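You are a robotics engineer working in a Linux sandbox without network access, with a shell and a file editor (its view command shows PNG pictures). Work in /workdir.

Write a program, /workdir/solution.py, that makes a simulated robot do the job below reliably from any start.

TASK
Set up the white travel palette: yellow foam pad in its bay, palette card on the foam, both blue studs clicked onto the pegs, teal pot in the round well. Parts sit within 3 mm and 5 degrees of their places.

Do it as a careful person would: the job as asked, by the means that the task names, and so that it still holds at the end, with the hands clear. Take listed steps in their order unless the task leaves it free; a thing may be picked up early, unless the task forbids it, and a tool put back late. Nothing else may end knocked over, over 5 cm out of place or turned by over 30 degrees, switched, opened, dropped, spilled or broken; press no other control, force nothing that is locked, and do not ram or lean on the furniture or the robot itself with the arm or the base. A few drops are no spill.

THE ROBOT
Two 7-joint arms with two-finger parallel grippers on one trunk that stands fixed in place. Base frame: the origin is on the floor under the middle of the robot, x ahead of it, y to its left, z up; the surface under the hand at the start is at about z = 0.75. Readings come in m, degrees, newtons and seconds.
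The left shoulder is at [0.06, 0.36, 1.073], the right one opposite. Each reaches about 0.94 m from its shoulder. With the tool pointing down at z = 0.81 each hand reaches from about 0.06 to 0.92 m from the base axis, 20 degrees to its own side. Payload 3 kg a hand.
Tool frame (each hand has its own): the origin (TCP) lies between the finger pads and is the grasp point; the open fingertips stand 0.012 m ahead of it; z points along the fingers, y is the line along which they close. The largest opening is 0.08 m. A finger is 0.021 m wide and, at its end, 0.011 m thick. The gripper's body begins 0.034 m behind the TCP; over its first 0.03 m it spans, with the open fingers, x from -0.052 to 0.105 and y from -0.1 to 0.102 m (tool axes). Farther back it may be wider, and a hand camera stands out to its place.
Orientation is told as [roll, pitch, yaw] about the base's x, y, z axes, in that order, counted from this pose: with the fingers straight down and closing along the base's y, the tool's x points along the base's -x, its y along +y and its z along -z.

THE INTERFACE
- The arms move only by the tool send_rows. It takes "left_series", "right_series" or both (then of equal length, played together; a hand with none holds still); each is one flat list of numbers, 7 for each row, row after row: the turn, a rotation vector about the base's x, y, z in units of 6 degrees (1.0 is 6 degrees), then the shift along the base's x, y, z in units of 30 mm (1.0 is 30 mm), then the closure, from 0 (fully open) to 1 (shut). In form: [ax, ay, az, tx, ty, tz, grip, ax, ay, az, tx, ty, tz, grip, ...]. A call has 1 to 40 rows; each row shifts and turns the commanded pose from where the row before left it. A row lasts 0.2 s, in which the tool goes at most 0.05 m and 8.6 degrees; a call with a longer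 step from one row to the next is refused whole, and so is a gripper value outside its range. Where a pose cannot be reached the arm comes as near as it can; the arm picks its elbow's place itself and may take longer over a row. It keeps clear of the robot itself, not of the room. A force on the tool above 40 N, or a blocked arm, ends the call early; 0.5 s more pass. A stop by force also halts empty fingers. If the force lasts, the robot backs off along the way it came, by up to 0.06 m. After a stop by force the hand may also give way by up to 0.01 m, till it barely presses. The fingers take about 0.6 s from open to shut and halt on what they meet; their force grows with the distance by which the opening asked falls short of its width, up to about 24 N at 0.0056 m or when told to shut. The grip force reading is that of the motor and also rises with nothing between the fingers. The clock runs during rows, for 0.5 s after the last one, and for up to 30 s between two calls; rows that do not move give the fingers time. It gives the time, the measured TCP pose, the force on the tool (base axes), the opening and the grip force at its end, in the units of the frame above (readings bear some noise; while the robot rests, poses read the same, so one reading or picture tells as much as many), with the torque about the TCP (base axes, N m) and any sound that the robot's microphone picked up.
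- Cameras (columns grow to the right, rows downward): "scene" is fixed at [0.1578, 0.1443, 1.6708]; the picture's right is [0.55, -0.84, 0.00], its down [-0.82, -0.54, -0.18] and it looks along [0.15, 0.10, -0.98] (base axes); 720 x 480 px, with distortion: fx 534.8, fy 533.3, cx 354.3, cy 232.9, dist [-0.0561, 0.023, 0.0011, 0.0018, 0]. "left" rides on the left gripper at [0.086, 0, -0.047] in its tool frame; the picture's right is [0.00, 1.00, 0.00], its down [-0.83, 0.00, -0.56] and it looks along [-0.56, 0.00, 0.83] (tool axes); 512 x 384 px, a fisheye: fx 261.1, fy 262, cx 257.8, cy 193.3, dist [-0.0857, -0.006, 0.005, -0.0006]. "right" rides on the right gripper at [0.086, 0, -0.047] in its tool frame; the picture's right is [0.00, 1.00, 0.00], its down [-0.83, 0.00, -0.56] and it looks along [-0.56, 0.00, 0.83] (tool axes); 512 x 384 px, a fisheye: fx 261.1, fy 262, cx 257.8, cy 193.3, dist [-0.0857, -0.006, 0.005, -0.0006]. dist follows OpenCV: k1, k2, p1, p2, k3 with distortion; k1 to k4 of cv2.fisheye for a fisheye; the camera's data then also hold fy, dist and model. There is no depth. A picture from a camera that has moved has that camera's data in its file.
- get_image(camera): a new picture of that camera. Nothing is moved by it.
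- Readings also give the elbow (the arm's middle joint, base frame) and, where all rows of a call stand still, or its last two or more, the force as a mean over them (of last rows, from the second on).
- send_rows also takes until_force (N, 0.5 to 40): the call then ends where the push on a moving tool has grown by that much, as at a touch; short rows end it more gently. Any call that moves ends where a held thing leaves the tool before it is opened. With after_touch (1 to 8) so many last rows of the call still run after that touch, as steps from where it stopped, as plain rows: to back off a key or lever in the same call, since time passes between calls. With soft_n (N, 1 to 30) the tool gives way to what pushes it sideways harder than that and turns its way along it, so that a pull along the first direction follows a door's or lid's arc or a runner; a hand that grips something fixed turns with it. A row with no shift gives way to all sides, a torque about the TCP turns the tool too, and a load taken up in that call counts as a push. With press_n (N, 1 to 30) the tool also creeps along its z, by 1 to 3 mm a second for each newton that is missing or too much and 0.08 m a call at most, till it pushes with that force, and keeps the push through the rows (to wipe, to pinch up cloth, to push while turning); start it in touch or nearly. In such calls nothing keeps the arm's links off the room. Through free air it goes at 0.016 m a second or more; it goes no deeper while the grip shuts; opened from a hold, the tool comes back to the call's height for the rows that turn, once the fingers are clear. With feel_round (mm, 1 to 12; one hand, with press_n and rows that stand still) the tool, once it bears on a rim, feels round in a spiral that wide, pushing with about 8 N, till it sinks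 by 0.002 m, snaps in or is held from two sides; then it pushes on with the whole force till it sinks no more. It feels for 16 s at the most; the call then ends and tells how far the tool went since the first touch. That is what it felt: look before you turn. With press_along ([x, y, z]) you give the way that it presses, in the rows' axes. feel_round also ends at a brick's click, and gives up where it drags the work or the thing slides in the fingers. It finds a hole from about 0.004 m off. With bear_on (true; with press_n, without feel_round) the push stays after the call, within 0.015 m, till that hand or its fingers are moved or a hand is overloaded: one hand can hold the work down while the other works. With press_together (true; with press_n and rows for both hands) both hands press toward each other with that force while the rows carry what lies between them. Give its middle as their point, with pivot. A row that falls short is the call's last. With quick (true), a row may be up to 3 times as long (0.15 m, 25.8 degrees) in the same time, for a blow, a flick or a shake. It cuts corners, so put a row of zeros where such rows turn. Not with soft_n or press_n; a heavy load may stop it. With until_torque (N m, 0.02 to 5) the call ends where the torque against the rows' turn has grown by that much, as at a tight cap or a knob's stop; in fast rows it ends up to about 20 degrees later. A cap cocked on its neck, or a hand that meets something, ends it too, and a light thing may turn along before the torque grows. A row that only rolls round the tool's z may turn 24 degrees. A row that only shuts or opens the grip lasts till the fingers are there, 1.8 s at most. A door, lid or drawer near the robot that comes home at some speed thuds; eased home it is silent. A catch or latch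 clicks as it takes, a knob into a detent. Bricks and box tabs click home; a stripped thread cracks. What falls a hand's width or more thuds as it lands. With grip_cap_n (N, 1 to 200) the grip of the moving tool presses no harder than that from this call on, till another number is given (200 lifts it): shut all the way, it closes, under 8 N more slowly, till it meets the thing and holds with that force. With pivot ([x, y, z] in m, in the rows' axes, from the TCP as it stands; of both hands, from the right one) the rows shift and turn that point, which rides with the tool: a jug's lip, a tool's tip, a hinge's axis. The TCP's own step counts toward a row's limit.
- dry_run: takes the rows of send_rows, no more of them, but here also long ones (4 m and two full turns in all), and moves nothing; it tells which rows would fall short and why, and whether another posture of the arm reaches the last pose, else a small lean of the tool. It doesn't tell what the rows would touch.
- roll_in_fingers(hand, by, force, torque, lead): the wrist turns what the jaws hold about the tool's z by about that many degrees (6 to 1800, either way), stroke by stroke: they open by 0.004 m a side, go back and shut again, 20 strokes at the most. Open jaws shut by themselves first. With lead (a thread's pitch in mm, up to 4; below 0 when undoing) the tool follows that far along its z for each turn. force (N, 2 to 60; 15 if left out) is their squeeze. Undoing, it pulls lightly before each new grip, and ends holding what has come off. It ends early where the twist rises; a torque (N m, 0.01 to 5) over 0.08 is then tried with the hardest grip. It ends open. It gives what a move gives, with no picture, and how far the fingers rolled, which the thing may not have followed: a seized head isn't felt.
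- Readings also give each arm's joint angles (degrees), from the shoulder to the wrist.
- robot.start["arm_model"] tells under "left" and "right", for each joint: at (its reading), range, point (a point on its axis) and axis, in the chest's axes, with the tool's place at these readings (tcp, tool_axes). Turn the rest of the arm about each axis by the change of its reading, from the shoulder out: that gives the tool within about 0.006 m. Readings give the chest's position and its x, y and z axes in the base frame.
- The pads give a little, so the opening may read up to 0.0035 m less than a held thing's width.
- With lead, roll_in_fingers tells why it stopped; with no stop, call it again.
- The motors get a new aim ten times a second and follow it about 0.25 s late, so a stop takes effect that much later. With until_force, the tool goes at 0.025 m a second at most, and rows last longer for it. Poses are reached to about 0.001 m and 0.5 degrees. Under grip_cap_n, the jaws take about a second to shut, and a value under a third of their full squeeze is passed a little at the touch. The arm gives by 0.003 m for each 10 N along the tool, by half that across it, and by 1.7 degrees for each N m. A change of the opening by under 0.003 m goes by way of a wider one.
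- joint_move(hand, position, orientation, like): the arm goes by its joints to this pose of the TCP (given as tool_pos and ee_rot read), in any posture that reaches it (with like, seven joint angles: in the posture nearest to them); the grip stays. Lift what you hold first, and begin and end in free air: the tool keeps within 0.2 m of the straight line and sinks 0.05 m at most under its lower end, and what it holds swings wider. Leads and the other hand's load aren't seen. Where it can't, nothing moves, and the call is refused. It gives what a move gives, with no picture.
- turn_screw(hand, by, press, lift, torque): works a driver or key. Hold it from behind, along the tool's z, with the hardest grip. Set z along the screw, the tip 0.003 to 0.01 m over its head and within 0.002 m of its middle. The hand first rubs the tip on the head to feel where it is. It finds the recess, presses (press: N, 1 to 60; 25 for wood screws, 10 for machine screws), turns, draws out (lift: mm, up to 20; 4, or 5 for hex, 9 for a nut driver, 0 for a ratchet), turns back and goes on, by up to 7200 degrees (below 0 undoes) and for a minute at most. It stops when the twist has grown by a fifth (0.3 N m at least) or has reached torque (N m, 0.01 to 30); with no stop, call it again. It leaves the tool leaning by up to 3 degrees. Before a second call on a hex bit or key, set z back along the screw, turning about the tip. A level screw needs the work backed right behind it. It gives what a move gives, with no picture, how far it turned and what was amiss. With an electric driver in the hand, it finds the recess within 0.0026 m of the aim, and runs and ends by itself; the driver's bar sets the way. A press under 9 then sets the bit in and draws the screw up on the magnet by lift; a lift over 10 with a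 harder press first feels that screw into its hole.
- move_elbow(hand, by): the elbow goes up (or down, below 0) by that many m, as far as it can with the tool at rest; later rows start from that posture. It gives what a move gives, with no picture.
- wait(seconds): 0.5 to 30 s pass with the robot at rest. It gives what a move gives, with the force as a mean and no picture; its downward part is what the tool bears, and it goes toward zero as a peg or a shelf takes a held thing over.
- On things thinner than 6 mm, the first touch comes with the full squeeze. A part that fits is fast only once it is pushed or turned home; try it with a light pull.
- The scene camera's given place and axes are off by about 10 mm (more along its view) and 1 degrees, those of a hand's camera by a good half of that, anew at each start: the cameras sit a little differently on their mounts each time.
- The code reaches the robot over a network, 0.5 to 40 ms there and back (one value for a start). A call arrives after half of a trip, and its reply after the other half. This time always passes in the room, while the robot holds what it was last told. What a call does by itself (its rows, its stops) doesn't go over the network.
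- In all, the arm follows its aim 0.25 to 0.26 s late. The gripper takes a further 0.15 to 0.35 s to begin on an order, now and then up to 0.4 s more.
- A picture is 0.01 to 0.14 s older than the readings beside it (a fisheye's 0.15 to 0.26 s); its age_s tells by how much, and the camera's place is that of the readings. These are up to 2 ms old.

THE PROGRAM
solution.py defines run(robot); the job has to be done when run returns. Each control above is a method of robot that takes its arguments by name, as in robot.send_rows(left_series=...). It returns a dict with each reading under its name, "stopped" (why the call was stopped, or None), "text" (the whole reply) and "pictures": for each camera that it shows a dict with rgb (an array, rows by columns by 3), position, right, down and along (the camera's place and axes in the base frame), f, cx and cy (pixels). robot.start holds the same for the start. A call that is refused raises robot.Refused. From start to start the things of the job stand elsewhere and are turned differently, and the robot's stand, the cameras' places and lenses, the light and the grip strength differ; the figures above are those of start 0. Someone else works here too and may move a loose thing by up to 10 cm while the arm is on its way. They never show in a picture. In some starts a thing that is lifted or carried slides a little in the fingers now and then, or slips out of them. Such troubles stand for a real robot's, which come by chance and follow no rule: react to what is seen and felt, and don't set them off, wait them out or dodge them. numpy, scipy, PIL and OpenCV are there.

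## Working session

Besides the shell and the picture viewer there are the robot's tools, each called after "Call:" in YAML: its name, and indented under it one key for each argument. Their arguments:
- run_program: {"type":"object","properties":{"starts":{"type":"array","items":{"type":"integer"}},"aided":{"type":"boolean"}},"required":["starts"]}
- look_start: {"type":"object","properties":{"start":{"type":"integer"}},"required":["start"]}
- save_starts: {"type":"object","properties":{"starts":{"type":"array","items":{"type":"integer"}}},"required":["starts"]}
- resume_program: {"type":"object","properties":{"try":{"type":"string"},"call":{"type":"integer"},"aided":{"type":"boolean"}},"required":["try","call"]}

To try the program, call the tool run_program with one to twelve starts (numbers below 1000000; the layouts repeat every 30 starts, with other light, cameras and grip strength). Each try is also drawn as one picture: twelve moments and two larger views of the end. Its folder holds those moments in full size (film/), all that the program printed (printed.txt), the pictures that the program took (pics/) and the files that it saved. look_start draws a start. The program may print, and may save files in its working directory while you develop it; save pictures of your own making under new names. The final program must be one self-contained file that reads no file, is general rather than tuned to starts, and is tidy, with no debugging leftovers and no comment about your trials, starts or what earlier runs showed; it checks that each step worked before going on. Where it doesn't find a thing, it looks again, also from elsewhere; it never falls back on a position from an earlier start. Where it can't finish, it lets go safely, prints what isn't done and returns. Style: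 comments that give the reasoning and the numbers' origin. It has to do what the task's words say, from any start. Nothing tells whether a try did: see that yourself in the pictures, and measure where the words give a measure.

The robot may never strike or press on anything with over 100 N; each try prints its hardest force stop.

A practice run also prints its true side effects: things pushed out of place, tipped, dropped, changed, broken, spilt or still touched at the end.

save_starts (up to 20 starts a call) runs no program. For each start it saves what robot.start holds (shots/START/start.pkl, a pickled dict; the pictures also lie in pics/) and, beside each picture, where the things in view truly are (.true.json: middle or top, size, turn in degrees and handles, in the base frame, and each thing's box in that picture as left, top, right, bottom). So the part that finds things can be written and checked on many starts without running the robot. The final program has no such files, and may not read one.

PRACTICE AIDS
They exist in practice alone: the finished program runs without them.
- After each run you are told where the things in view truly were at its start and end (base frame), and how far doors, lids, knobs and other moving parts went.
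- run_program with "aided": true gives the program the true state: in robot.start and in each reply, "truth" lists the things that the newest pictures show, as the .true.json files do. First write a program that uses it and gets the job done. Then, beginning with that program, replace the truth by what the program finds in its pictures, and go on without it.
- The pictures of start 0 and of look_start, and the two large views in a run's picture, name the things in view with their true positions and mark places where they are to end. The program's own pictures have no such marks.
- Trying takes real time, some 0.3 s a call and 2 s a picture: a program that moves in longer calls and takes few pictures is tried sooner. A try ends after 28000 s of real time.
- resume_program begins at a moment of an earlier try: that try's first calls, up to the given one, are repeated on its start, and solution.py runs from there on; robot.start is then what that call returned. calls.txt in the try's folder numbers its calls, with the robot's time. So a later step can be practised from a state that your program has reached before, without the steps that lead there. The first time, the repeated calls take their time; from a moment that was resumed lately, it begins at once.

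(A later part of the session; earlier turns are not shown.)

```bash
cd /workdir && cat src/30_bench.py
```

```text
# ---------------------------------------------------------------- the bench

class Stuck(Exception):
    """The job cannot go on."""


class Lost(Exception):
    """A thing is not where it was thought to be, on the bench or in the fingers."""


LYING = (15, 15, 10, 15, 12, 15)        # a sheet may lean on anything
STANDING = (8, 8, 6, 12, 12, 0)
ON_BENCH = (15, 15, 0, 0, 0, 10)
FREEDOM = {FOAM: LYING, CARD: LYING, STUD: STANDING, POT: STANDING, REST: ON_BENCH, LID: ON_BENCH}
HALF_TURN = np.array([0, 0, 0, 0, 0, np.pi])
MOUNT = (8, 8, 12, 1, 1, 1)             # how far the camera may sit from its given place
# True things match 0.8 to 1 (pot and rest, with their fine edges, 0.55 up); clutter under 0.6 (0.25).
LEAST_MATCH = {FOAM: 0.65, CARD: 0.7, STUD: 0.6, POT: 0.42, REST: 0.5, LID: 0.35}


def sure(thing):
    """A tumbled pot shows mostly its wall, whose reflections break up the outline."""
    return thing.match >= (0.3 if thing.kind is POT and thing.tilt > 25 else LEAST_MATCH[thing.kind])


class Bench:
    """Finds the things on the bench, and keeps what is known of them."""

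    def __init__(self, arm, eye):
        self.arm, self.eye = arm, eye
        self.level = BENCH
        self.palette = None
        self.things = []                # all but the palette and what is seated in it
        self.seated = {}                # seat name: the part, in the palette's frame
        self.bare = self.hull = None    # masks of the grid: the bare bench, and all of its top
        self.relief = 0 * GRID[..., 2]  # heights of the models on the cutting mat

    def views(self, wishes, slant=23.0):
        """A picture for each (target, yaw counted from the arm's bearing, distance)."""
        arm, views = self.arm, []
        arm.right_elbow()
        for target, yaw, distance in wishes:
            pose = viewpoint(target, bearing(target - SHOULDER) + yaw, distance, slant)
            before = arm.aim_p, arm.aim_R
            if pose and not arm.travel(*pose) and arm.stopped:
                arm.travel(*before)     # something is in the way
            elif pose:
                views.append(self.eye.look())
        if not views:
            raise Lost("no view is in reach")
        return views

    def in_turn(self, wishes):
        """Begin at the end that needs less turning of the wrist."""
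        now = twist(self.arm.p, self.arm.R)
        return wishes if abs(wishes[0][1] - now) < abs(wishes[-1][1] - now) else wishes[::-1]

    def find_palette(self, around=None):
        """Look over the bench from one place after another, or round one place from all sides,
        till the palette's whole outline shows: three of its sides also fit on the big wet
        palette. If a sheet lies across it, the best likeness has to do."""
        if around is None:
            wishes = product((0, -90), ((0.55, 0.2), (0.4, 0.25), (0.7, 0.1), (0.55, 0.5), (0.5, -0.1)))
        else:
            wishes = product((0, -90, -170), [around[:2]])
        best, whole = None, len(PALETTE.outline[0])
        for yaw, (x, y) in wishes:
            views = self.views([(np.array([x, y, self.level]), yaw, 0.33)])
            shares = np.fmax(*(plan(views, colour, self.level + PALETTE.height) for colour in ("white", "yellow")))
            for guess in candidates(PALETTE, shares, self.level):
                # Its height is left free, as the camera's mount may not be known yet.
                found = fit(guess, views, (15, 15, 15, 0, 0, 8))
                likely = abs(found.p[2] - self.level) < 0.03 and (around is None or np.linalg.norm(found.p - around) < 0.16)
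                if likely and found.evidence > (best.evidence if best else 0.4 * whole):
                    best = found
            if best and best.evidence > 0.77 * whole:
                break
        if best is None:
            raise Stuck("the palette is not to be seen")
        return Thing(PALETTE, best.p * FLAT + self.level * UP, best.R)

    def calibrate(self):
        """Fit the palette and the camera's mount together, then feel for the bench's height.

        The views differ in yaw, aim and distance; without that, errors of the mount would
        pass for a shifted or turned palette."""
        for _ in range(3):
            given = self.eye.mount
            guess = self.find_palette()
            close = self.views([(guess.at([u, 0, 0.01]), yaw, distance) for u, yaw, distance in
                                ((0.03, 70, 0.15), (-0.04, 0, 0.13), (0, -80, 0.19), (0.04, -170, 0.13))])
            self.palette = fit(guess, close, ON_BENCH, (24, 24, 12, 6, 3), mount_freedom=MOUNT)
            wide = self.overview(0.1)
            self.palette = fit(self.palette, close + wide, ON_BENCH, (6, 3, 3), mount_freedom=MOUNT)
            if self.palette.match > 0.85:
                break
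            self.eye.mount = given      # it was moved between the views, or it is not the palette
        else:
            raise Stuck("the camera cannot be calibrated on the palette")
        self.eye.balance(close + wide, self.palette.at(oblong(0.26, 0.13, 40)[0]))
        self.orient_palette(close)
        self.survey(wide, close)

        spot = next(self.free_spots(STUD), None)
        if spot is None:
            raise Stuck("there is no bare place to feel the bench")
        change = self.feel(spot.p, self.easiest(spot))
        self.level += change
        for thing in self.things + [self.palette]:
            thing.p[2] += change
        self.palette = fit(self.palette, close + wide, ON_BENCH, (12, 6, 3, 3), mount_freedom=MOUNT)

    def orient_palette(self, views):
        """Its outline is the same either way round; the well's edge tells the ends apart."""
        def well_match(palette):
            well = Thing(WELL, palette.at([WELL_X, 0, PALETTE.height]))
            return fit(well, views, (0.5, 0.5, 0, 0, 0, 0), (3,)).match

        self.palette = max(self.palette, self.palette.moved(HALF_TURN), key=well_match)

    def overview(self, ahead):
        """Three places along the bench, each seen from both sides, since the lamp's glare
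        blinds one of the two."""
        targets = [self.palette.p + [ahead, y, 0] for y in (-0.18, 0.05, 0.28)]
        wishes = [(t, -170, 0.32) for t in targets] + [(t + [0.04, 0, 0], 0, 0.32) for t in targets[::-1]]
        return self.views(self.in_turn(wishes), slant=20)

    def survey(self, wide, close):
        """Find all the things anew: in the overview, or else in the close views of the palette."""
        self.bare = plan(wide, "bare", self.level + 0.01) > 0.4
        # The bench top is the hull of its largest bare patch; the floor is wood like the rest.
        patches = cv2.findContours(np.uint8(grown(self.bare, -5 * MM)), cv2.RETR_EXTERNAL, cv2.CHAIN_APPROX_SIMPLE)[0]
        hull = cv2.convexHull(max(patches, key=cv2.contourArea))
        self.hull = cv2.fillConvexPoly(np.zeros(self.bare.shape, np.uint8), hull, 1) > 0
        lids = [t for t in self.things if t.kind is LID]
        self.things = []
        for kind, count in ((FOAM, 1), (CARD, 1), (STUD, 2), (POT, 1)):
            self.find(kind, count, wide, 0.0, grown(self.hull, 0.05) & (radius(GRID) < 0.92))
            self.find(kind, count, close, 7 * MM, self.palette.top(GRID, 0.06) > 0)
        self.find(REST, 1, wide, 0.0, grown(self.hull, 5 * MM))
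        lids += candidates(LID, self.shares(LID, wide, 0.0), self.level)
        lids = [fit(guess, wide, ON_BENCH, (16, 12, 8, 5), self.things) for guess in lids]
        self.things += sorted(filter(sure, lids), key=lambda t: t.match)[-1:]
        self.map_mat(wide)

    def shares(self, kind, views, base):
        """The plan of a kind's colour, for one that lies about `base` above the bench."""
        height = self.level + base + (POT.height if kind is POT else 0.01)
        shares = plan(views, kind.colour, height)
        if kind is CARD:
            # White tells nothing on the palette, except where it hides the foam in the bay.
            shares[self.palette.top(GRID, 4 * MM) > 0] = np.nan
            for foam in self.parts(FOAM, seated=True):
                bay = foam.top(GRID, -2 * MM) > 0
                shares[bay] = 1 - plan(views, FOAM.colour, foam.middle[2])[bay]
        if kind is REST:                # its rails are narrow, unlike the wood of floor and shelves
            shares[grown(grown(shares > 0.5, -18 * MM), 25 * MM)] = 0
        if kind in (CARD, REST, LID):
            for sheet in self.parts(FOAM) + self.parts(CARD):
                shares[sheet.top(GRID, 3 * MM) > 0] = np.nan
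        return shares

    def find(self, kind, count, views, base, region):
        """Add the best things of the kind that the views show in the region, till all are known."""
        def known():
            return self.parts(kind) + self.parts(kind, seated=True)

        if len(known()) >= count:
            return
        found = []
        for guess in candidates(kind, np.where(region, self.shares(kind, views, base), 0), self.level):
            if kind is not REST:
                guess = self.rested(guess, [self.palette] + self.seated_parts())
            if kind in (FOAM, CARD):
                guess.p[2] = max(guess.p[2], self.level + 5 * MM)
            reaches = (20, 12, 6, 3, 3) if kind in (FOAM, CARD) or base else (8, 5, 3)
            found.append(fit(guess, views, FREEDOM[kind], reaches, self.screens(guess)))
        if kind.is_round and sum(map(sure, found)) + len(known()) < count:
            found = [t if sure(t) else fit_tumbled(t, views, self.screens(t)) for t in found]
        for thing in sorted(filter(sure, found), key=lambda t: -t.match):
            # Under glare the foam looks like the card, so nothing may be found twice.
            twice = any(np.linalg.norm(t.at(UP * t.kind.height) - thing.at(UP * kind.height)) < (0.02 if t.kind is kind else 0.003)
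                        for t in known() + self.parts(FOAM))
            if not twice and len(known()) < count and -5 * MM < thing.middle[2] - self.level < 0.05:
                self.things.append(thing)

    def map_mat(self, views):
        """Whatever else is not green on the cutting mat is a model. Those on its front half
        are up to 37 mm tall, those behind up to 72 mm."""
        green = plan(views, MAT.colour, self.level + 0.01)
        for mat in candidates(MAT, green, self.level)[:1]:
            models = (mat.top(GRID, -12 * MM) > 0) & ~(green > 0.3)
            for thing in self.things + [self.palette]:
                models &= thing.top(GRID, 8 * MM) < 0
            models = grown(grown(models, -5 * MM), 15 * MM)
            self.relief = models * np.where(GRID[..., 0] > mat.p[0], 75 * MM, 40 * MM)
            self.things.append(mat)

    def parts(self, kind, seated=False):
        return [t for t in (self.seated_parts() if seated else self.things) if t.kind is kind]

    def screens(self, thing):
        """What may hide the thing's edges."""
        kinds = (FOAM, CARD, STUD, POT, REST, PALETTE) if thing.kind.is_round else (FOAM, CARD)
        things = [t for t in self.things + [self.palette] + self.parts(STUD, seated=True) if t.kind in kinds and t is not thing]
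        return things + [Thing(BACKDROP, self.palette.p, self.palette.R)] * (thing.kind is CARD)

    def seated_parts(self):
        return [part.carried_by(self.palette) for part in self.seated.values()]

    def palette_stays(self, view):
        """Whether a view from close by still shows white within the palette's outline and darker
        bench outside it. That tells a shove of 1 cm, but it is no measurement."""
        points, normals = PALETTE.outline
        far = np.sum((self.palette.local(view.place) - points) * normals, axis=1) < 0
        inner = self.palette.at(points - 4 * MM * normals + UP * PALETTE.height)
        outer = self.palette.at(points + 7 * MM * normals + np.outer(far, UP * PALETTE.height))
        seen = True
        for ring in (inner, outer):
            seen &= view.shows(ring, view.project(ring))
            for stud in self.parts(STUD, seated=True):
                seen &= ~stud.hides(view.place, ring)
        step = sample(view.layer("white"), view.project(inner)) - sample(view.layer("white"), view.project(outer))
        sides = [seen & (normals @ along(yaw) > 0.5) for yaw in (0, 90, 180, 270)]
        return not any(np.sum(side & (step < 0.15)) > max(np.sum(side) / 3, 2) for side in sides)

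    def follow_palette(self):
        """Measure anew where the palette is; gives the views. Shoved along its length, it still
        matches 0.62 at the old place, so less than 0.75 counts only after a search."""
        for least in (0.75, 0.55, 0.55):
            views = self.views(self.in_turn([(self.palette.at([u, 0, 0.01]), yaw, 0.16)
                                             for u, yaw in ((0.02, 50), (-0.02, -50), (0, -170))]))
            found = fit(self.palette, views, ON_BENCH, (12, 6, 3, 3), self.things + self.seated_parts())
            if found.match > least:
                self.palette = found
                return views
            old, self.palette = self.palette, self.find_palette(self.palette.p)
            if old.R[:, 0] @ self.palette.R[:, 0] < 0:      # a shove does not turn it half round
                self.palette = self.palette.moved(HALF_TURN)
        raise Stuck("the palette cannot be made out")

    def inspect(self):
        """Look where the palette is now and which parts are seated in it; gives the views."""
        views = self.follow_palette()
        # The card hides the foam; 4 mm off its place, it would bare the edge of this lattice.
        bay = self.palette.at(lattice(0.106, 0.046, 5 * MM) + SEATS["card on the foam"][1])
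        yellow = np.mean(np.max([sample(view.layer("yellow"), view.project(bay)) for view in views], axis=0) > 0.9)
        before, self.seated = self.seated, {}
        for name, (kind, place) in reversed(SEATS.items()):
            possible = {FOAM: yellow > 0.5, CARD: "foam pad in its bay" in before and yellow < 0.03}.get(kind, True)
            if name in before and (kind is FOAM or (kind is CARD and yellow < 0.3)):
                self.seated[name] = before[name]            # sunk in the bay, a sheet stays as it is
            elif possible:
                part = self.seated_part(Thing(kind, place).carried_by(self.palette), views)
                if part:
                    self.seated[name] = part.inside(self.palette)
                    self.things = [t for t in self.things if t.kind is not kind or np.linalg.norm(t.p - part.p) > 0.015]
        return views

    def seated_part(self, seat, views):
        """The part, if it sits in that seat."""
        kind = seat.kind
        above = [t for t in self.seated_parts() if t.p[2] > seat.p[2] and not kind.is_round]
        freedom = {FOAM: (3, 3, 2, 2, 2, 3), CARD: (2, 2, 0, 0, 0, 2)}.get(kind, (2, 2, 2, 0, 0, 0))
        part = fit(seat, views, freedom, (6, 3, 3), above)
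        error = part.inside(seat)
        # The lamp burns out half of the thin gap round the seated card.
        if part.match < {CARD: 0.25, FOAM: 0.5}.get(kind, LEAST_MATCH[kind]):
            return None
        # The task allows 3 mm and 5 degrees; the pictures are good to 0.5 mm and 1 degree.
        if np.linalg.norm(error.p * FLAT) > 2.5 * MM or abs(bearing(error.R[:, 0])) > 4 or error.p[2] > 4 * MM:
            return None
        # Heights show poorly. With an edge on the rim, the foam's middle stands 3.2 mm too high.
        if kind is FOAM and self.feel(seat.at(UP * kind.height), self.easiest(seat)) > 1.5 * MM:
            return None
        return Thing(kind, seat.at(error.p * FLAT), seat.R @ turn(UP, bearing(error.R[:, 0])), part.match)

    def feel(self, point, R):
        """Touch down with the fingertips at the point; how far above it they met something."""
        arm = self.arm
        arm.jaws(STUD.width)
        arm.travel(point + (TIP + 0.02) * UP, R)
        if not arm.touch(-0.04 * UP):
            raise Stuck("a surface is not felt where it is seen")
        height = arm.p[2] - TIP - point[2]
        arm.rise(0.04)
        arm.jaws(OPEN)
        return height

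    def close_up(self, thing):
        """The thing as three close views show it now."""
        self.things.remove(thing)
        views = self.views(self.in_turn([(thing.middle, yaw, 0.15) for yaw in (50, -70, -180)]))
        screens, supports = self.screens(thing), self.everything()
        found = fit(thing, views, FREEDOM[thing.kind], others=screens)
        if thing.kind is STUD or (thing.kind is POT and (found.match < 0.6 or found.tilt > 25)):
            found = fit_tumbled(found if sure(found) else thing, views, screens)
        if found.tilt < 40:
            # What it rests on gives its height and slope better than the pictures do, if they agree.
            resting = self.rested(found, supports)
            check = fit(resting, views, (3, 3, 2, 0, 0, 0 if thing.kind.is_round else 2), (6, 3, 3), screens)
            rise = check.inside(resting).p[2]
            if check.match > found.match - 0.08 and abs(rise) < 2.2 * MM:
                found = Thing(thing.kind, check.at(-rise * UP), check.R, check.match)
        if not sure(found):
            raise Lost
        self.things.append(found)
        return found

    def rested(self, thing, supports):
        """The thing at the same place, lying on the supports: on that face of their convex
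        hull which is under its middle."""
        kind = thing.kind
        points = lattice(kind.length, kind.width, 1.5 * MM)
        points = points[kind.covers(points[:, 0], points[:, 1], 0.01 * MM)] @ thing.R.T
        points[:, 2] = self.top(thing.p + points, supports)
        faces = ConvexHull(np.vstack([points, -UP])).equations
        *normal, offset = min(faces[faces[:, 2] > 0.2], key=lambda face: -face[3] / face[2])
        tip = Rot.align_vectors([normal], [thing.R[:, 2]])[0].as_matrix()
        return Thing(kind, thing.p * FLAT - offset / normal[2] * UP, tip @ thing.R, thing.match)

    def everything(self, but=None):
        return [t for t in self.things + [self.palette] + self.seated_parts() if t is not but]

    def top(self, points, things, margin=0.0):
        """The height of the bench, or of the things on it, at the points."""
        return np.maximum(np.max([t.top(points, margin) for t in things], axis=0), self.level)

    def clearance(self, points, but=None, margin=1.5 * MM):
        """How far the lowest of the points (last axis but one) is above all that is known."""
        top = np.maximum(self.top(points, self.everything(but), margin), self.level + self.relief[cell_of(points)])
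        return np.min(points[..., 2] - top, axis=-1)

    def amid(self, points):
        """Whether the points lie within the span of the things, and so cannot be off the bench's edge."""
        span = np.vstack([t.at(t.kind.outline[0]) for t in self.everything()])[:, :2]
        return np.all((points[..., :2] > span.min(axis=0)) & (points[..., :2] < span.max(axis=0)))

    def easiest(self, spot):
        """Upright tool axes that close across the spot, the way round that suits the wrist."""
        middle = bearing(spot.p - SHOULDER) - 45
        return upright(middle + wrap(bearing(spot.R[:, 0]) - middle, 180))

    def free_spots(self, kind):
        """Bare places in easy reach with room for such a part and the fingers beside it,
        the nearest to the palette first."""
        part = lattice(kind.length + 0.03, kind.width + 0.03, 4 * MM)
        hand = hand_points(kind.width + 0.024, kind.width)
        cells = GRID[::6, ::6][self.bare[::6, ::6]] + self.level * UP
        cells = cells[(radius(cells) > 0.34) & (radius(cells) < 0.765)]
        for cell in sorted(cells, key=lambda c: np.linalg.norm(c - self.palette.p)):
            for yaw in (90, 0, 60, 120, 30, 150):
                spot = Thing(kind, cell, turn(UP, yaw))
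                room = np.vstack([spot.at(part), Thing(None, cell + TIP * UP, self.easiest(spot)).at(hand)])
                floor = room[room[:, 2] < self.level + MM]
                if np.mean(self.bare[cell_of(floor)]) > 0.97 and self.amid(floor) and self.clearance(room, margin=4 * MM) > -0.1 * MM:
                    yield spot
                    break
```

```bash
cd /workdir && cat src/10_base.py
```

```text
from itertools import islice, product

import cv2
import numpy as np
from scipy.ndimage import gaussian_filter1d
from scipy.spatial import ConvexHull
from scipy.spatial.transform import Rotation as Rot

MM = 0.001
UP = np.array([0.0, 0.0, 1.0])
FLAT = np.array([1.0, 1.0, 0.0])
DOWN = np.diag([-1.0, 1.0, -1.0])       # tool axes at roll = pitch = yaw = 0

# The robot, from its description.
BENCH = 0.75                            # nominal height of the bench top
SHOULDER = np.array([0.06, 0.36, 1.073])
TIP = 12 * MM                           # fingertips ahead of the TCP
FINGER = 21 * MM                        # a finger's width
OPEN = 80 * MM
EYE = np.array([0.086, 0.0, -0.047])    # hand camera in the tool frame
EYE_AXES = np.array([[0, 1, 0], [-0.827, 0, -0.562], [-0.562, 0, 0.827]]).T
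# By the arm model the elbow is straight at a stretch (see below) of 0.719 m and fully bent at
# 0.213 m. To come nearer still, down to 0.18 m, the arm swings it aside toward the trunk.
BENT, SWUNG = 0.216, 0.185
CRUISE = BENCH + 0.092                  # TCP height at which the tips clear all in the work area


# ---------------------------------------------------------------- geometry

def unit(v):
    return v / np.maximum(np.linalg.norm(v, axis=-1, keepdims=True), 1e-12)


def turn(axis, degrees):
    return Rot.from_rotvec(np.radians(degrees) * np.asarray(axis, float)).as_matrix()


def along(degrees):
    return np.array([np.cos(np.radians(degrees)), np.sin(np.radians(degrees)), 0.0])


def bearing(v):
    return np.degrees(np.arctan2(v[1], v[0]))


def wrap(degrees, period=360.0):
    return (degrees + period / 2) % period - period / 2


def radius(p):
    """Level distance from the shoulder."""
    return np.linalg.norm((p - SHOULDER) * FLAT, axis=-1)


def slope(v):
    """Angle between a direction and the vertical."""
    return np.degrees(np.arccos(np.clip(abs(v[2]), 0, 1)))


def upright(yaw):
    """Tool axes with the fingers straight down; the camera looks toward `yaw`."""
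    return turn(UP, yaw) @ DOWN


def leaning(p, R, degrees):
    """R tipped so that the fingers point away from the shoulder, which adds reach at p."""
    return turn(np.cross(unit((p - SHOULDER) * FLAT), UP), degrees) @ R


def yaw_and_lean(p, R):
    """Split tool axes into a yaw and a lean (rotation vector).

    The last joint reads yaw minus the arm's bearing and runs from -209 to 119 degrees,
    so the yaw is unwrapped about the middle of that range."""
    axis = np.cross(UP, -R[:, 2])
    lean = unit(axis) * np.arctan2(np.linalg.norm(axis), -R[2, 2])
    yaw = bearing((Rot.from_rotvec(-lean).as_matrix() @ R @ DOWN)[:, 0])
    middle = bearing(p - SHOULDER) - 45
    return middle + wrap(yaw - middle), lean


def stretch(p, R):
    """Distance from the shoulder to the wrist, which by the arm model lies 0.21 m behind
    the TCP and 0.088 m off the tool's axis."""
    w = p - 0.2104 * R[:, 2] - SHOULDER
    axial = w @ R[:, 2]
    return np.hypot(axial, np.linalg.norm(w - axial * R[:, 2]) - 0.088)


def twist(p, R):
    """About what the last joint reads at this pose."""
    return yaw_and_lean(p, R)[0] - bearing(p - SHOULDER)


def reachable(p, R, near=BENT, far=0.706):
    return near < stretch(p, R) < far and -200 < twist(p, R) < 110


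def held_off(p, R, least):
    """The pose, shifted away from the shoulder if its stretch is less than that."""
    for _ in range(3):
        p = p + max(least - stretch(p, R), 0) * unit((p - SHOULDER) * FLAT)
    return p, R


# ---------------------------------------------------------------- the arm

class Arm:
    """The left arm. Rows count from the commanded pose, which is tracked here as the aim."""

    def __init__(self, robot):
        self.robot = robot
        self.read(robot.start)
        self.aim_p, self.aim_R = self.p, self.R
        self.closure = 0.0
        self.held = None                # the part in the fingers, in the tool frame
        self.sounds = []

    def read(self, reply):
        self.p = np.array(reply["left_tool_pos"])
        self.R = Rot.from_euler("xyz", reply["left_ee_rot"], degrees=True).as_matrix() @ DOWN
        self.width = reply["left_grip_width"]
        self.force = np.array(reply["left_force"])
        self.swing = reply["left_joint angles"][2]
        self.stopped = reply["stopped"]

    def play(self, poses, **options):
        """Run through absolute poses, one row each. False if the robot stopped on the way."""
        for first in range(0, len(poses), 40):
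            rows, lag = [], self.aim_p - self.p
            for p, R in poses[first:first + 40]:
                rotation = Rot.from_matrix(R @ self.aim_R.T).as_rotvec(degrees=True)
                rows += [*rotation / 6, *(p - self.aim_p) / 0.03, self.closure]
                self.aim_p, self.aim_R = p, R
            reply = self.robot.send_rows(left_series=[float(v) for v in rows], **options)
            self.read(reply)
            self.sounds.append(str(reply.get("heard", "")))
            if self.stopped or "out of reach" in reply["text"] or np.linalg.norm(self.aim_p - self.p) > 12 * MM:
                # After a stop or a row out of reach the robot aims at where the tool got.
                self.aim_p, self.aim_R = self.p + lag * FLAT * (np.linalg.norm(lag) < 3 * MM), self.R
                return False
        return True

    def path(self, p, R, step, start=None):
        """Poses to the goal, eased in and out. They curve round the shoulder, where a straight
        line could leave the arm's reach, and turn the way the last joint allows."""
        ends = []
        for q, axes in (start or (self.aim_p, self.aim_R), (p, R)):
            yaw, lean = yaw_and_lean(q, axes)
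            ends.append(np.r_[radius(q), bearing(q - SHOULDER), q[2] - SHOULDER[2], yaw, lean, min(stretch(q, axes), BENT)])
        change = ends[1] - ends[0]
        length = np.linalg.norm(change[:3] * [1, np.radians(max(ends[0][0], ends[1][0])), 1])
        angle = abs(change[3]) + np.degrees(np.linalg.norm(change[4:7]))
        # A row may turn 8.6 degrees. The first and the last row are half steps.
        steps = np.r_[0.5, np.ones(int(max(length / step, angle / 8.3))), 0.5] if length + angle * MM > 2 * MM else [1]
        states = ends[0] + np.outer(np.cumsum(steps) / np.sum(steps), change)
        return [held_off(SHOULDER + r * along(around) + z * UP, Rot.from_rotvec(lean).as_matrix() @ upright(yaw), least)
                for r, around, z, yaw, *lean, least in states]

    def move(self, p, R=None, step=0.04, **options):
        return self.play(self.path(p, self.aim_R if R is None else R, step), **options)

    def route(self, stops, step):
        """Poses from the present aim through all the stops."""
        poses = [(self.aim_p, self.aim_R)]
        for stop in stops:
            poses += self.path(*stop, step, start=poses[-1])
        return poses[1:]

    def travel(self, p, R, height=CRUISE, step=0.04, via=()):
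        """Up to a safe height, across and down; ends with a still row for a sharp picture.
        Rising bends the elbow further, so near the shoulder the way goes outward as well."""
        stops = [held_off(q * FLAT + height * UP, axes, BENT)
                 for q, axes in [(self.aim_p, self.aim_R), *via, (p, R)] if q[2] < height]
        poses = self.route(stops + [(p, R)], step)
        return self.play(poses + poses[-1:])

    def rise(self, height, step=0.04):
        return self.move(*held_off(self.aim_p + height * UP, self.aim_R, min(stretch(self.aim_p, self.aim_R), BENT)), step)

    def right_elbow(self):
        """An elbow that has swung aside stays there, and then meets the trunk. In free air,
        a move by the joints sets it upright again."""
        if abs(self.swing) > 60:
            around = bearing(self.p - SHOULDER)
            p = SHOULDER + 0.42 * along(around) - 0.1 * UP
            self.travel(p, self.aim_R)
            self.read(self.robot.joint_move(hand="left", position=p.tolist(), orientation=[0.0, 0.0, around - 45],
                                            like=[-around, -10.0, 0.0, 150.0, 0.0, 45.0, -45.0]))
            self.aim_p, self.aim_R = self.p, self.R

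    def settle(self, p, R, within=0.5 * MM):
        """Correct the pose by the readings; False if something is in the way. Even the least
        move scatters by 0.5 mm, so this takes several goes, and the demand eases with each."""
        for attempt in range(12):
            miss = p - self.p
            askew = Rot.from_matrix(R @ self.R.T).as_rotvec()
            ease = 1 + attempt / 15
            if np.linalg.norm(miss * [1, 1, 0.6]) < within * ease and np.linalg.norm(askew) < np.radians(0.3) * ease:
                break
            if not self.move(self.aim_p + 0.75 * miss, Rot.from_rotvec(0.8 * askew).as_matrix() @ self.aim_R, until_force=4):
                return False
        return np.linalg.norm(p - self.p) < 2 * MM

    def touch(self, shift, force=3.0, step=2 * MM):
        """Shift slowly till something pushes back with that force; True if it did."""
        count = int(np.ceil(np.linalg.norm(shift) / step))
        poses = [(self.aim_p + shift * k / count, self.aim_R) for k in range(1, count + 1)]
        return not self.play(poses, until_force=force)

    def jaws(self, width, **options):
        """False if a tip caught on something and tripped the force stop."""
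        self.closure = float(np.clip(1 - width / OPEN, 0, 1))
        return self.play([(self.aim_p, self.aim_R)] * 2, **options)


def park_right_arm(robot):
    """One arm does the job; the other waits in front of its own shoulder, out of the way."""
    shift = np.array([0.38, -0.46, 1.05]) - robot.start["right_tool_pos"]
    count = int(np.linalg.norm(shift) / 0.04) + 1
    robot.send_rows(right_series=[0.0, 0.0, 0.0, *map(float, shift / count / 0.03), 0.0] * count)


def viewpoint(target, yaw, distance, slant=23.0):
    """A tool pose from which the camera sees the target from about that distance, looking
    toward `yaw` at `slant` from the vertical. Where that is out of reach, the tool leans,
    shifts or rises as little as will do. None if nothing does."""
    outward = unit((target - SHOULDER) * FLAT)
    wish = target + distance * (np.cos(np.radians(slant)) * UP - np.sin(np.radians(slant)) * along(yaw))
    options = [(abs(lean) / 12 + abs(shift) / 0.02 + rise / 0.02, lean, shift, rise)
               for lean in (0, 10, 20, 30, -10, -20)
               for shift in (0, -0.02, -0.04, -0.06, -0.09, -0.12, -0.16, 0.02, 0.04, 0.07, 0.1)
               for rise in (0, 0.02, 0.05, 0.09)]
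    for _, lean, shift, rise in sorted(options):
        R = leaning(target, upright(yaw), lean)
        eye = wish + shift * outward + rise * UP
        p = eye - R @ EYE
        x, y, z = (target - eye) @ R @ EYE_AXES
        # The picture's top edge is 44 degrees off its axis, the fingers begin 17 below it.
        in_sight = -21 < np.degrees(np.arctan2(y, z)) < 6 and abs(np.degrees(np.arctan2(x, z))) < 30
        if in_sight and p[2] > CRUISE - 0.02 + abs(lean) * 0.0008 and reachable(p, R, 0.235, 0.70):
            return p, R
    return None
```

```bash
cd /workdir && cat src/20_sight.py
```

```text
# ---------------------------------------------------------------- shapes

def oblong(length, width, count=14):
    """Points round a rectangle, and their outward normals."""
    points, normals = [], []
    for n, across, reach in (((0, 1), length, width), ((0, -1), length, width),
                             ((1, 0), width, length), ((-1, 0), width, length)):
        steps = np.linspace(-0.44, 0.44, round(count * np.sqrt(across / width)))
        points += [(n[0] * reach / 2 + n[1] * s * across, n[1] * reach / 2 + n[0] * s * across, 0) for s in steps]
        normals += [(*n, 0)] * len(steps)
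    return np.array(points, float), np.array(normals, float)


def circle(diameter, count=40):
    normals = np.array([along(a) for a in np.arange(count) * 360 / count])
    return normals * diameter / 2, normals


def lattice(length, width, spacing):
    """Points that cover a rectangle out to its edges."""
    x, y = np.meshgrid(*(np.linspace(-s / 2, s / 2, int(np.ceil(s / spacing)) + 1) for s in (length, width)))
    return np.c_[x.ravel(), y.ravel(), 0 * x.ravel()]


def crossing(eye, points, height):
    """Where the rays from the eye to the points reach that height: x, y and the share of the way."""
    share = (height - eye[2]) / np.minimum(points[..., 2] - eye[2], -1e-6)
    return (*(eye[k] + share * (points[..., k] - eye[k]) for k in (0, 1)), share)


class Kind:
    """An upright box or cylinder of one colour; its frame lies in the middle of its underside."""

    def __init__(self, name, colour, length, width, height, is_round=False):
        self.name, self.colour, self.is_round = name, colour, is_round
        self.length, self.width, self.height = length * MM, width * MM, height * MM
        self.outline = circle(self.width) if is_round else oblong(self.length, self.width)

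    def covers(self, x, y, margin=0.0):
        if self.is_round:
            return np.hypot(x, y) < self.width / 2 + margin
        return (abs(x) < self.length / 2 + margin) & (abs(y) < self.width / 2 + margin)

    def top(self, x, y, margin):
        """Its height as an obstacle."""
        return np.where(self.covers(x, y, margin), self.height, -np.inf)

    def hides(self, eye, points):
        """Whether it lies between the eye and the points."""
        hidden = False
        for height in np.linspace(self.height, 0, 4 if self.is_round else 1):
            x, y, share = crossing(eye, points, height)
            hidden = hidden | ((share < 1) & self.covers(x, y, 3 * MM))
        return hidden

    def edges(self, eye):
        """Colours that end at an edge, its points, its normals and, unless it is level, its
        direction, as seen from `eye`. Under the lamp a box's sides look as dark as the
        bench, so it ends at its top."""
        points, normals = self.outline
        yield (self.colour,), points + UP * self.height, normals


class Palette(Kind):
    def top(self, x, y, margin):
        top = super().top(x, y, margin)
        top = np.where(BAY.covers(x - BAY_X, y, -margin), BAY_FLOOR, top)
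        top = np.where(WELL.covers(x - WELL_X, y, -margin), WELL_FLOOR, top)
        return np.where(np.min([np.hypot(x - u, y) for u in PEG_X], axis=0) < 3 * MM + margin, PEG_TOP, top)


class Backdrop(Kind):
    def hides(self, eye, points):
        """The palette as it hides the card's edges: white on white has none, whether the card
        lies before or behind it. Over the foam in the bay they show."""
        x, y, _ = crossing(eye, points, self.height)
        return self.covers(x, y, 2 * MM) & ~BAY.covers(x - BAY_X, y, -MM)


class Well(Kind):
    def edges(self, eye):
        """A hole: the light side of its edge is the outer one."""
        points, normals = self.outline
        yield ("white",), points, -normals


class Foam(Kind):
    def edges(self, eye):
        """Under the lamp its side may look light or dark, so a side in view counts only from close
        by, in the hand's shadow, where it is yellow down to its foot. Glare may turn the top white."""
        points, normals = self.outline
        far = np.sum((eye - points) * normals, axis=1) < 0.015 * eye[2]
        yield ("yellow", "white"), points[far] + UP * self.height, normals[far]
        if eye[2] < 0.11:
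            yield ("yellow",), points[~far] + UP * MM, normals[~far]    # the edge is rounded by 1 mm


class Cup(Kind):
    """A cylinder with an opening in one end, in any attitude."""

    def __init__(self, name, colours, width, height, inset, bore, open_end):
        super().__init__(name, colours[0], width, width, height, True)
        self.colours, self.inset, self.bore, self.open_end = colours, inset * MM, bore * MM, open_end

    def edges(self, eye):
        """Its outline: the rims where just one of their two faces is in view, and the wall
        between them. Rounded rims make it look smaller by the inset."""
        points, normals = circle(self.width - 2 * self.inset)
        eye = eye - UP * self.height / 2
        wall = np.sum((eye - points) * normals, axis=1) > 0
        for end in (-1, 1):
            edge = wall != (end * eye[2] > self.height / 2)
            rim = points + UP * (self.height + end * (self.height - self.inset)) / 2
            yield self.colours, rim[edge], normals[edge] + end * UP
        heights = np.linspace(0, self.height, int(self.height * np.sin(np.radians(slope(unit(eye)))) / 0.002))[1:-1]
        for flank in np.flatnonzero(wall != np.roll(wall, 1)):
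            yield self.colours, points[flank] + np.outer(heights, UP), normals[flank] + 0 * heights[:, None], UP
        if self.open_end * unit(eye - self.open_end * UP * self.height / 2)[2] > 0.15:
            points, normals = circle(self.bore, int(self.bore / MM) + 10)
            yield ("light", "dark"), points + UP * self.height * (self.open_end > 0), -normals


class Pot(Kind):
    def edges(self, eye):
        """While it stands, its glossy wall mirrors the bench, and only the lip shows clean edges."""
        points, normals = self.outline
        far = normals @ unit(eye) < 0.1
        yield ("teal",), points[far] + UP * self.height, normals[far]
        yield ("white",), points - 2.6 * MM * normals + UP * self.height, -normals


class Rest(Kind):
    """The wooden pad rest: two rails 8 mm wide, 72 mm apart, and a bar between them."""

    def covers(self, x, y, margin=0.0):
        rail = abs(abs(y) - 36 * MM) < 4 * MM + margin
        return super().covers(x, y, margin) & (rail | (abs(x) < 8 * MM + margin))

    def edges(self, eye):
        points, normals = oblong(self.length, 8 * MM, 4)
        for side in (-1, 1):
            rail = points + [0, side * 36 * MM, self.height]
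            far = np.sum((eye - rail) * normals, axis=1) < 0
            yield ("wood",), rail[far], normals[far]


class Lid(Kind):
    def top(self, x, y, margin):
        """A tray with a 3 mm floor and wall; its faint colour places it only to about 2 mm."""
        margin += 2 * MM
        return np.where(self.covers(x, y, -3 * MM - margin), 3 * MM, super().top(x, y, margin))


# Sizes in mm, measured in calibrated close views; the palette's heights also by touch.
PALETTE = Palette("palette", "white", 204, 74, 14.5)
BACKDROP = Backdrop("palette", "white", 204, 74, 14.5)
BAY = Kind("bay", "white", 118, 57.4, 0)
WELL = Well("well", "white", 34.6, 34.6, 0, True)
FOAM = Foam("foam pad", "yellow", 115, 55, 6)
CARD = Kind("card", "white", 114, 54, 0.6)
STUD = Cup("stud", ("blue",), 24, 14, inset=0.55, bore=6.6, open_end=-1)
POT = Pot("pot", "teal", 32, 32, 30, True)
TUMBLED_POT = Cup("pot", ("teal", "dark"), 32, 30, inset=0.5, bore=26.8, open_end=1)
REST = Rest("pad rest", "wood", 124, 80, 14)
LID = Lid("lid", "olive", 308, 212, 12)
MAT = Kind("cutting mat", "green", 270, 200, 3)

# In the palette's frame, whose x points toward the well; SEATS tells where each part's underside belongs.
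BAY_X, WELL_X, PEG_X = -22.3 * MM, 78.7 * MM, (-86.8 * MM, 42.2 * MM)
BAY_FLOOR, WELL_FLOOR, PEG_TOP = 8 * MM, 6 * MM, 23 * MM
SEATS = {
    "foam pad in its bay": (FOAM, (BAY_X, 0, BAY_FLOOR)),
    "card on the foam": (CARD, (BAY_X, 0, BAY_FLOOR + FOAM.height)),
    "stud on the outer peg": (STUD, (PEG_X[0], 0, 15 * MM)),
    "stud on the inner peg": (STUD, (PEG_X[1], 0, 15 * MM)),
    "pot in the well": (POT, (WELL_X, 0, WELL_FLOOR)),
}


class Thing:
    """A kind at a pose. `match` is the share of its outline that the pictures bore out."""

    def __init__(self, kind, p, R=np.eye(3), match=0.0):
        self.kind, self.p, self.R, self.match = kind, np.array(p, float), R, match

    def at(self, points):
        return np.asarray(points) @ self.R.T + self.p

    def local(self, points):
        return (points - self.p) @ self.R

    def moved(self, change):
        """Shifted (m) and turned (radians) in its own frame."""
        return Thing(self.kind, self.at(change[:3]), self.R @ Rot.from_rotvec(change[3:6]).as_matrix())

    def upside_down(self):
        return self.moved([0, 0, self.kind.height, np.pi, 0, 0])

    def inside(self, frame):
        """The same thing, given in another thing's frame."""
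        return Thing(self.kind, frame.local(self.p), frame.R.T @ self.R, self.match)

    def carried_by(self, frame):
        """The reverse of `inside`."""
        return Thing(self.kind, frame.at(self.p), frame.R @ self.R, self.match)

    def top(self, points, margin=0.0):
        """The height of its top over or under the points; -inf beside it."""
        if self.kind.is_round and self.tilt > 25:           # tumbled: the drum that encloses it
            reach = np.hypot(self.kind.width, self.kind.height) / 2
            rise = (self.kind.height * abs(self.R[2, 2]) + self.kind.width * np.hypot(*self.R[2, :2])) / 2
            return np.where(np.linalg.norm((points - self.middle) * FLAT, axis=-1) < reach + margin, self.middle[2] + rise, -np.inf)
        local = self.local(points)
        rise = (self.kind.height - local[..., 2]) / max(self.R[2, 2], 0.3)
        x, y, _ = np.moveaxis(local + rise[..., None] * self.R[2], -1, 0)
        return points[..., 2] + rise + self.kind.top(x, y, margin) - self.kind.height

    def hides(self, eye, points):
        return self.kind.hides(self.local(eye), self.local(points))

    @property
    def tilt(self):
        return np.degrees(np.arccos(np.clip(self.R[2, 2], -1, 1)))

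    @property
    def middle(self):
        return self.at(UP * self.kind.height / 2)


# ---------------------------------------------------------------- pictures

class Eye:
    """The hand camera: its lens, and its mount in the tool frame."""

    def __init__(self, robot, arm):
        self.robot, self.arm = robot, arm
        picture = robot.start["pictures"]["left"]
        self.focal = np.array([picture["f"], picture["fy"]])
        self.centre = np.array([picture["cx"], picture["cy"]])
        self.lens = np.r_[picture["dist"][::-1], 1.0]
        axes = Rot.from_matrix(np.array([picture[k] for k in ("right", "down", "along")]).T).as_matrix()
        self.mount = Thing(None, (picture["position"] - arm.p) @ arm.R, arm.R.T @ axes)
        self.cast = np.zeros(2)     # log green/red and green/blue of the bare bench

    def look(self):
        return View(self, self.robot.get_image(camera="left")["pictures"]["left"]["rgb"])

    def balance(self, views, bare):
        """Take the colour cast from points on the bench."""
        pixels = [view.project(bare) for view in views]
        r, g, b = np.log(np.vstack([sample(view.rgb, px[None])[0, view.shows(bare, px)]
                                    for view, px in zip(views, pixels)]) + 8).T
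        self.cast = np.median([g - r, g - b], axis=1)


class View:
    """A picture with the tool pose that it was taken from."""

    def __init__(self, eye, rgb):
        self.eye, self.rgb = eye, rgb.astype(np.float32)
        self.tool, self.opening = Thing(None, eye.arm.p, eye.arm.R), eye.arm.width
        self.load = eye.arm.held and eye.arm.held.carried_by(self.tool)
        self.layers, self.grids = {}, {}

    @property
    def place(self):
        return self.tool.at(self.eye.mount.p)

    def project(self, points, mount=None):
        c = (mount or self.eye.mount).local(self.tool.local(points))
        r = np.hypot(c[..., 0], c[..., 1]) + 1e-12
        angle = np.minimum(np.arctan2(r, c[..., 2]), 1.5)
        bent = angle * np.polyval(self.eye.lens, angle ** 2)
        return c[..., :2] * (bent / r)[..., None] * self.eye.focal + self.eye.centre

    def shows(self, points, pixels):
        """Whether points lie in the lens's circle and are not behind the fingers or their load."""
        off_axis = np.linalg.norm((pixels - self.eye.centre) / self.eye.focal, axis=-1)
        ray = self.tool.local(points) - self.eye.mount.p
        share = (self.eye.mount.p[0] - FINGER / 2) / np.maximum(-ray[..., 0], 1e-6)
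        _, y, z = np.moveaxis(self.eye.mount.p + share[..., None] * ray, -1, 0)
        between = (abs(y) < self.opening / 2 - 0.5 * MM) & (z > -20 * MM)
        shown = (off_axis < 0.95) & (pixels[..., 1] > 4) & ((share > 1) | (z > TIP + 2 * MM) | between)
        return shown & ~self.load.hides(self.place, points) if self.load else shown

    def grid(self, height):
        """The pixels of the grid's cells at that height, and which of them are well in view."""
        if height not in self.grids:
            points = GRID + height * UP
            pixels = self.project(points)
            self.grids[height] = pixels, self.shows(points, pixels) & (unit(self.place - points)[..., 2] > 0.45)
        return self.grids[height]

    def layer(self, colour):
        """How surely each pixel has that colour."""
        if colour not in self.layers:
            logs = np.log(cv2.GaussianBlur(self.rgb, (0, 0), 2 if colour in ("olive", "bare") else 0.8) + 8)
            self.layers[colour] = np.float32(colour_share(colour, *logs.transpose(2, 0, 1), self.eye.cast))
        return self.layers[colour]


def ramp(x, zero, one):
    return np.clip((x - zero) / (one - zero), 0, 1)


def colour_share(colour, r, g, b, cast):
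    """Colours from the logarithms of the channels, whose differences hold in shadow too.

    Measured (green, yellow) against the bench: stud (0.8, -0.33), pot (0.75, 0),
    cutting mat (0.57, 0.14), lid (0.08, 0), wood (-0.06, 0.21), foam (0, 0.65)."""
    green, yellow = g - r - cast[0], g - b - cast[1]
    if colour == "white":
        return np.minimum(np.minimum(r, g), b) / 0.8
    if colour in ("light", "dark"):
        return g / (0.8 if colour == "light" else -0.8)
    if colour == "yellow":
        # Glare clips the foam, which undoes the cast; this mix is blind to warm light and wood.
        return ramp(g - b + 1.5 * np.minimum(g - r, 0), 0.08, 0.3) * ramp(g - r, 0.25, 0.12)
    if colour == "blue":
        return ramp(green, 0.08, 0.35) * ramp(-yellow - 0.15 * green, 0, 0.08)
    if colour == "teal":
        return ramp(green, 0.1, 0.35) * ramp(abs(yellow + 0.05 * green) - 0.12 * green, 0.05, 0)
    if colour == "wood":
        return ramp(yellow, 0.05, 0.15) * ramp(yellow + 2 * green, 0.4, 0.25)
    if colour == "bare":
        return ramp(abs(yellow + 1.5 * green), 0.12, 0.06) * ramp(yellow, 0.15, 0.07)
    if colour == "olive":
        return ramp(yellow + 1.5 * green, 0.03, 0.1) * ramp(np.hypot(green, yellow), 0.3, 0.2)
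    return ramp(green, 0.2, 0.35) * ramp(yellow, -0.1, 0)


def sample(image, pixels):
    maps = np.float32(pixels).reshape(len(pixels), -1, 2)
    values = cv2.remap(image, maps, None, cv2.INTER_LINEAR, borderMode=cv2.BORDER_REPLICATE)
    return values.reshape(pixels.shape[:-1] + image.shape[2:])


def find_edges(thing, view, reach, others):
    """Search `reach` pixels to either side of the thing's outline for the step in its colour.

    Gives the outline's points, the pixels found for them, the outward directions there, and
    how many points were in sight."""
    found, in_sight = [], 0
    spacing = max(reach / 12, 0.25)
    offsets = np.arange(-reach - 12 * spacing, reach + 12.1 * spacing, spacing)
    for colours, points, normals, *course in thing.kind.edges(thing.local(view.place)):
        if len(points) == 0:
            continue
        pixels, ahead, beyond = (view.project(thing.at(points + 1e-4 * step))
                                 for step in (0, course[0] if course else np.cross(UP, normals), normals))
        tangent = unit(ahead - pixels)
        outward = tangent[:, ::-1] * [1, -1]
        outward *= np.sign(np.sum(outward * (beyond - pixels), axis=1))[:, None]
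        lines = (pixels[:, None, None] + outward[:, None, None] * offsets[:, None, None]
                 + tangent[:, None, None] * [[-1], [0], [1]])
        profiles = np.array([sample(view.layer(c), lines).mean(axis=2) for c in colours[:1 if reach > 6 else 2]])
        span = 6 if reach <= 3 else 3
        strength = fall = np.max(np.roll(profiles, span, axis=2) - np.roll(profiles, -span, axis=2), axis=0)
        if reach <= 3:
            # At the last, the raw channels place the edge: blur leaves their steepest point where it is.
            rise = gaussian_filter1d(sample(view.rgb, lines).mean(axis=2), 3, axis=1, order=1)
            strength = np.linalg.norm(rise, axis=2) * ramp(fall, 0.1, 0.25)
        best = 12 + np.argmax((strength * np.exp(-0.2 * (offsets / reach) ** 2))[:, 12:-12], axis=1)
        seen = view.shows(thing.at(points), pixels)
        for other in others:
            seen &= ~other.hides(view.place, thing.at(points))
        good = seen & (fall[np.arange(len(best)), best] > 0.25) & (abs(offsets[best]) < reach - spacing / 2)
        burnt_out = sample(view.rgb, lines[:, 6:-6, 1]).min(axis=(1, 2)) > 225
        in_sight += np.sum(good | (seen & ~burnt_out))
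        found.append((points[good], (pixels + outward * offsets[best, None])[good], outward[good]))
    return (*map(np.concatenate, zip(*found)), in_sight)


def fit(thing, views, freedom, reaches=(20, 12, 6, 3, 3), others=(), mount_freedom=(0,) * 6):
    """Move the thing till its outline lies on the edges in all the views.

    A freedom is the likely size of a change (3 shifts in mm, 3 turns in degrees, in the
    thing's own frame); 0 holds that one fixed. `others` are things that may hide it.
    The camera's mount can be fitted along with it."""
    eye = views[0].eye
    to_si = np.repeat([MM, np.radians(1)], 3)
    scale = np.r_[freedom * to_si, mount_freedom * to_si, 0.4]  # last: pixels by which edges bloom
    free = np.flatnonzero(scale)
    start, mount, x = thing, eye.mount, np.zeros(len(free))

    def unpack(x):
        change = np.zeros(13)
        change[free] = x * scale[free]
        return start.moved(change), mount.moved(change[6:]), change[12]

    def misses(x):
        thing, mount, bloom = unpack(x)
        return np.concatenate([np.sum((view.project(thing.at(points), mount) - pixels) * outward, axis=1) + bloom
                               for view, (points, pixels, outward, _) in zip(views, edges)])

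    for reach in reaches:
        edges = [find_edges(thing, view, reach, others) for view in views]
        for noise in reach * np.array([0.8, 0.4, 0.2, 0.15]):
            # Gauss-Newton, with Cauchy weights against the edges of other things.
            miss = misses(x)
            slopes = np.array([misses(x + step) - miss for step in np.eye(len(x)) * 1e-4]) * 1e4
            weighted = slopes / (noise ** 2 + miss ** 2)
            x = x - np.linalg.solve(weighted @ slopes.T + np.eye(len(x)), weighted @ miss + x)
        thing, eye.mount, _ = unpack(x)
    # A thing that is mostly out of sight does not count as seen.
    hits, in_sight = np.sum(abs(misses(x)) < 1.2), sum(e[3] for e in edges)
    thing.match = hits / max(in_sight, 0.6 * len(thing.kind.outline[0]))
    thing.evidence = hits - (in_sight - hits) / 3
    return thing


def fit_tumbled(guess, views, others):
    """Fit a round part whatever way it lies, from a first guess at each of 13 directions of its
    axis. The outline is the same either way up, so its opening has to tell the ends apart."""
    kind = TUMBLED_POT if guess.kind is POT else guess.kind
    attitudes = [np.eye(3)] + [turn(along(yaw), tilt) for tilt, span in ((45, 360), (90, 180)) for yaw in range(0, span, 45)]
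    fits = [fit(Thing(kind, guess.middle - R[:, 2] * kind.height / 2, R), views, (8, 8, 8, 25, 25, 0), (16, 8, 4, 3), others)
            for R in attitudes]
    fits += [fit(t.upside_down(), views, (2, 2, 2, 5, 5, 0), (4, 3), others) for t in fits]
    best = max(fits, key=lambda t: t.evidence)
    return Thing(guess.kind, best.p, best.R, best.match)


# All that the arm can reach, from above.
CELL = 2.5 * MM
GRID = np.stack(np.meshgrid(np.arange(0.1, 1.2, CELL), np.arange(-0.4, 0.9, CELL), 0.0, indexing="ij"), -1)[:, :, 0]


def cell_of(points):
    """The index of the points' cells in the grid."""
    index = np.clip(np.round((points - GRID[0, 0])[..., :2] / CELL), 0, np.array(GRID.shape[:2]) - 1)
    return tuple(np.moveaxis(index.astype(int), -1, 0))


def grown(mask, distance):
    """A mask of the grid, widened all round by that distance, or shrunk if that is negative."""
    size = 2 * round(abs(distance) / CELL) + 1
    disc = cv2.getStructuringElement(cv2.MORPH_ELLIPSE, (size, size))
    return (cv2.dilate if distance > 0 else cv2.erode)(np.uint8(mask), disc) > 0


def plan(views, colour, height):
    """The colour's share in each cell of the grid at that height; NaN where fewer than two
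    views show it. The median over the views removes glare and what stands at another height."""
    stack = []
    for view in views:
        pixels, seen = view.grid(height)
        share = sample(view.layer(colour), pixels)
        if colour == "white":
            # Exposure varies, so white means much lighter than the bench within 6 cm.
            lit = np.where(seen, cv2.blur(share, (3, 3)), np.float32(99))
            share = ramp(share - cv2.morphologyEx(lit, cv2.MORPH_OPEN, np.ones((49, 49))), 0.3, 0.8)
        stack.append(np.where(seen, share, np.nan))
    count = np.sum(~np.isnan(stack), axis=0)
    median = np.take_along_axis(np.sort(stack, axis=0), np.where(count > 2, count // 2, 0)[None], 0)[0]
    return np.where(count >= min(2, len(views)), median, np.nan)


def candidates(kind, shares, bench):
    """Poses, best first, at which the kind's footprint has its colour and the surround has not."""
    stride, surround = (2, 0.03) if kind.width > 0.1 else (1, 0.012)
    shares, cell = np.float32(np.nan_to_num(shares - 0.5))[::stride, ::stride], CELL * stride
    reach = np.ceil((np.hypot(kind.length, kind.width) / 2 + 1.5 * surround) / cell)
    x, y = np.mgrid[-reach:reach + 1, -reach:reach + 1] * cell
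    best, best_yaw = np.zeros_like(shares), np.zeros_like(shares)
    for yaw in [0] if kind.is_round else np.arange(0, 180, 0.8 / kind.length):
        c, s, _ = along(yaw)
        inside = kind.covers(c * x + s * y, c * y - s * x)
        ring = kind.covers(c * x + s * y, c * y - s * x, surround) & ~inside
        score = cv2.filter2D(shares, -1, np.float32(inside / inside.sum() - ring / ring.sum()))
        best_yaw[score > best] = yaw
        best = np.maximum(best, score)
    things = []
    while len(things) < 4 and best.max() > 0.28:
        peak = np.unravel_index(best.argmax(), best.shape)
        things.append(Thing(kind, GRID[::stride, ::stride][peak] + bench * UP, turn(UP, best_yaw[peak]), best[peak]))
        cv2.circle(best, (int(peak[1]), int(peak[0])), int(0.7 * kind.width / cell), 0, -1)
    return things
```

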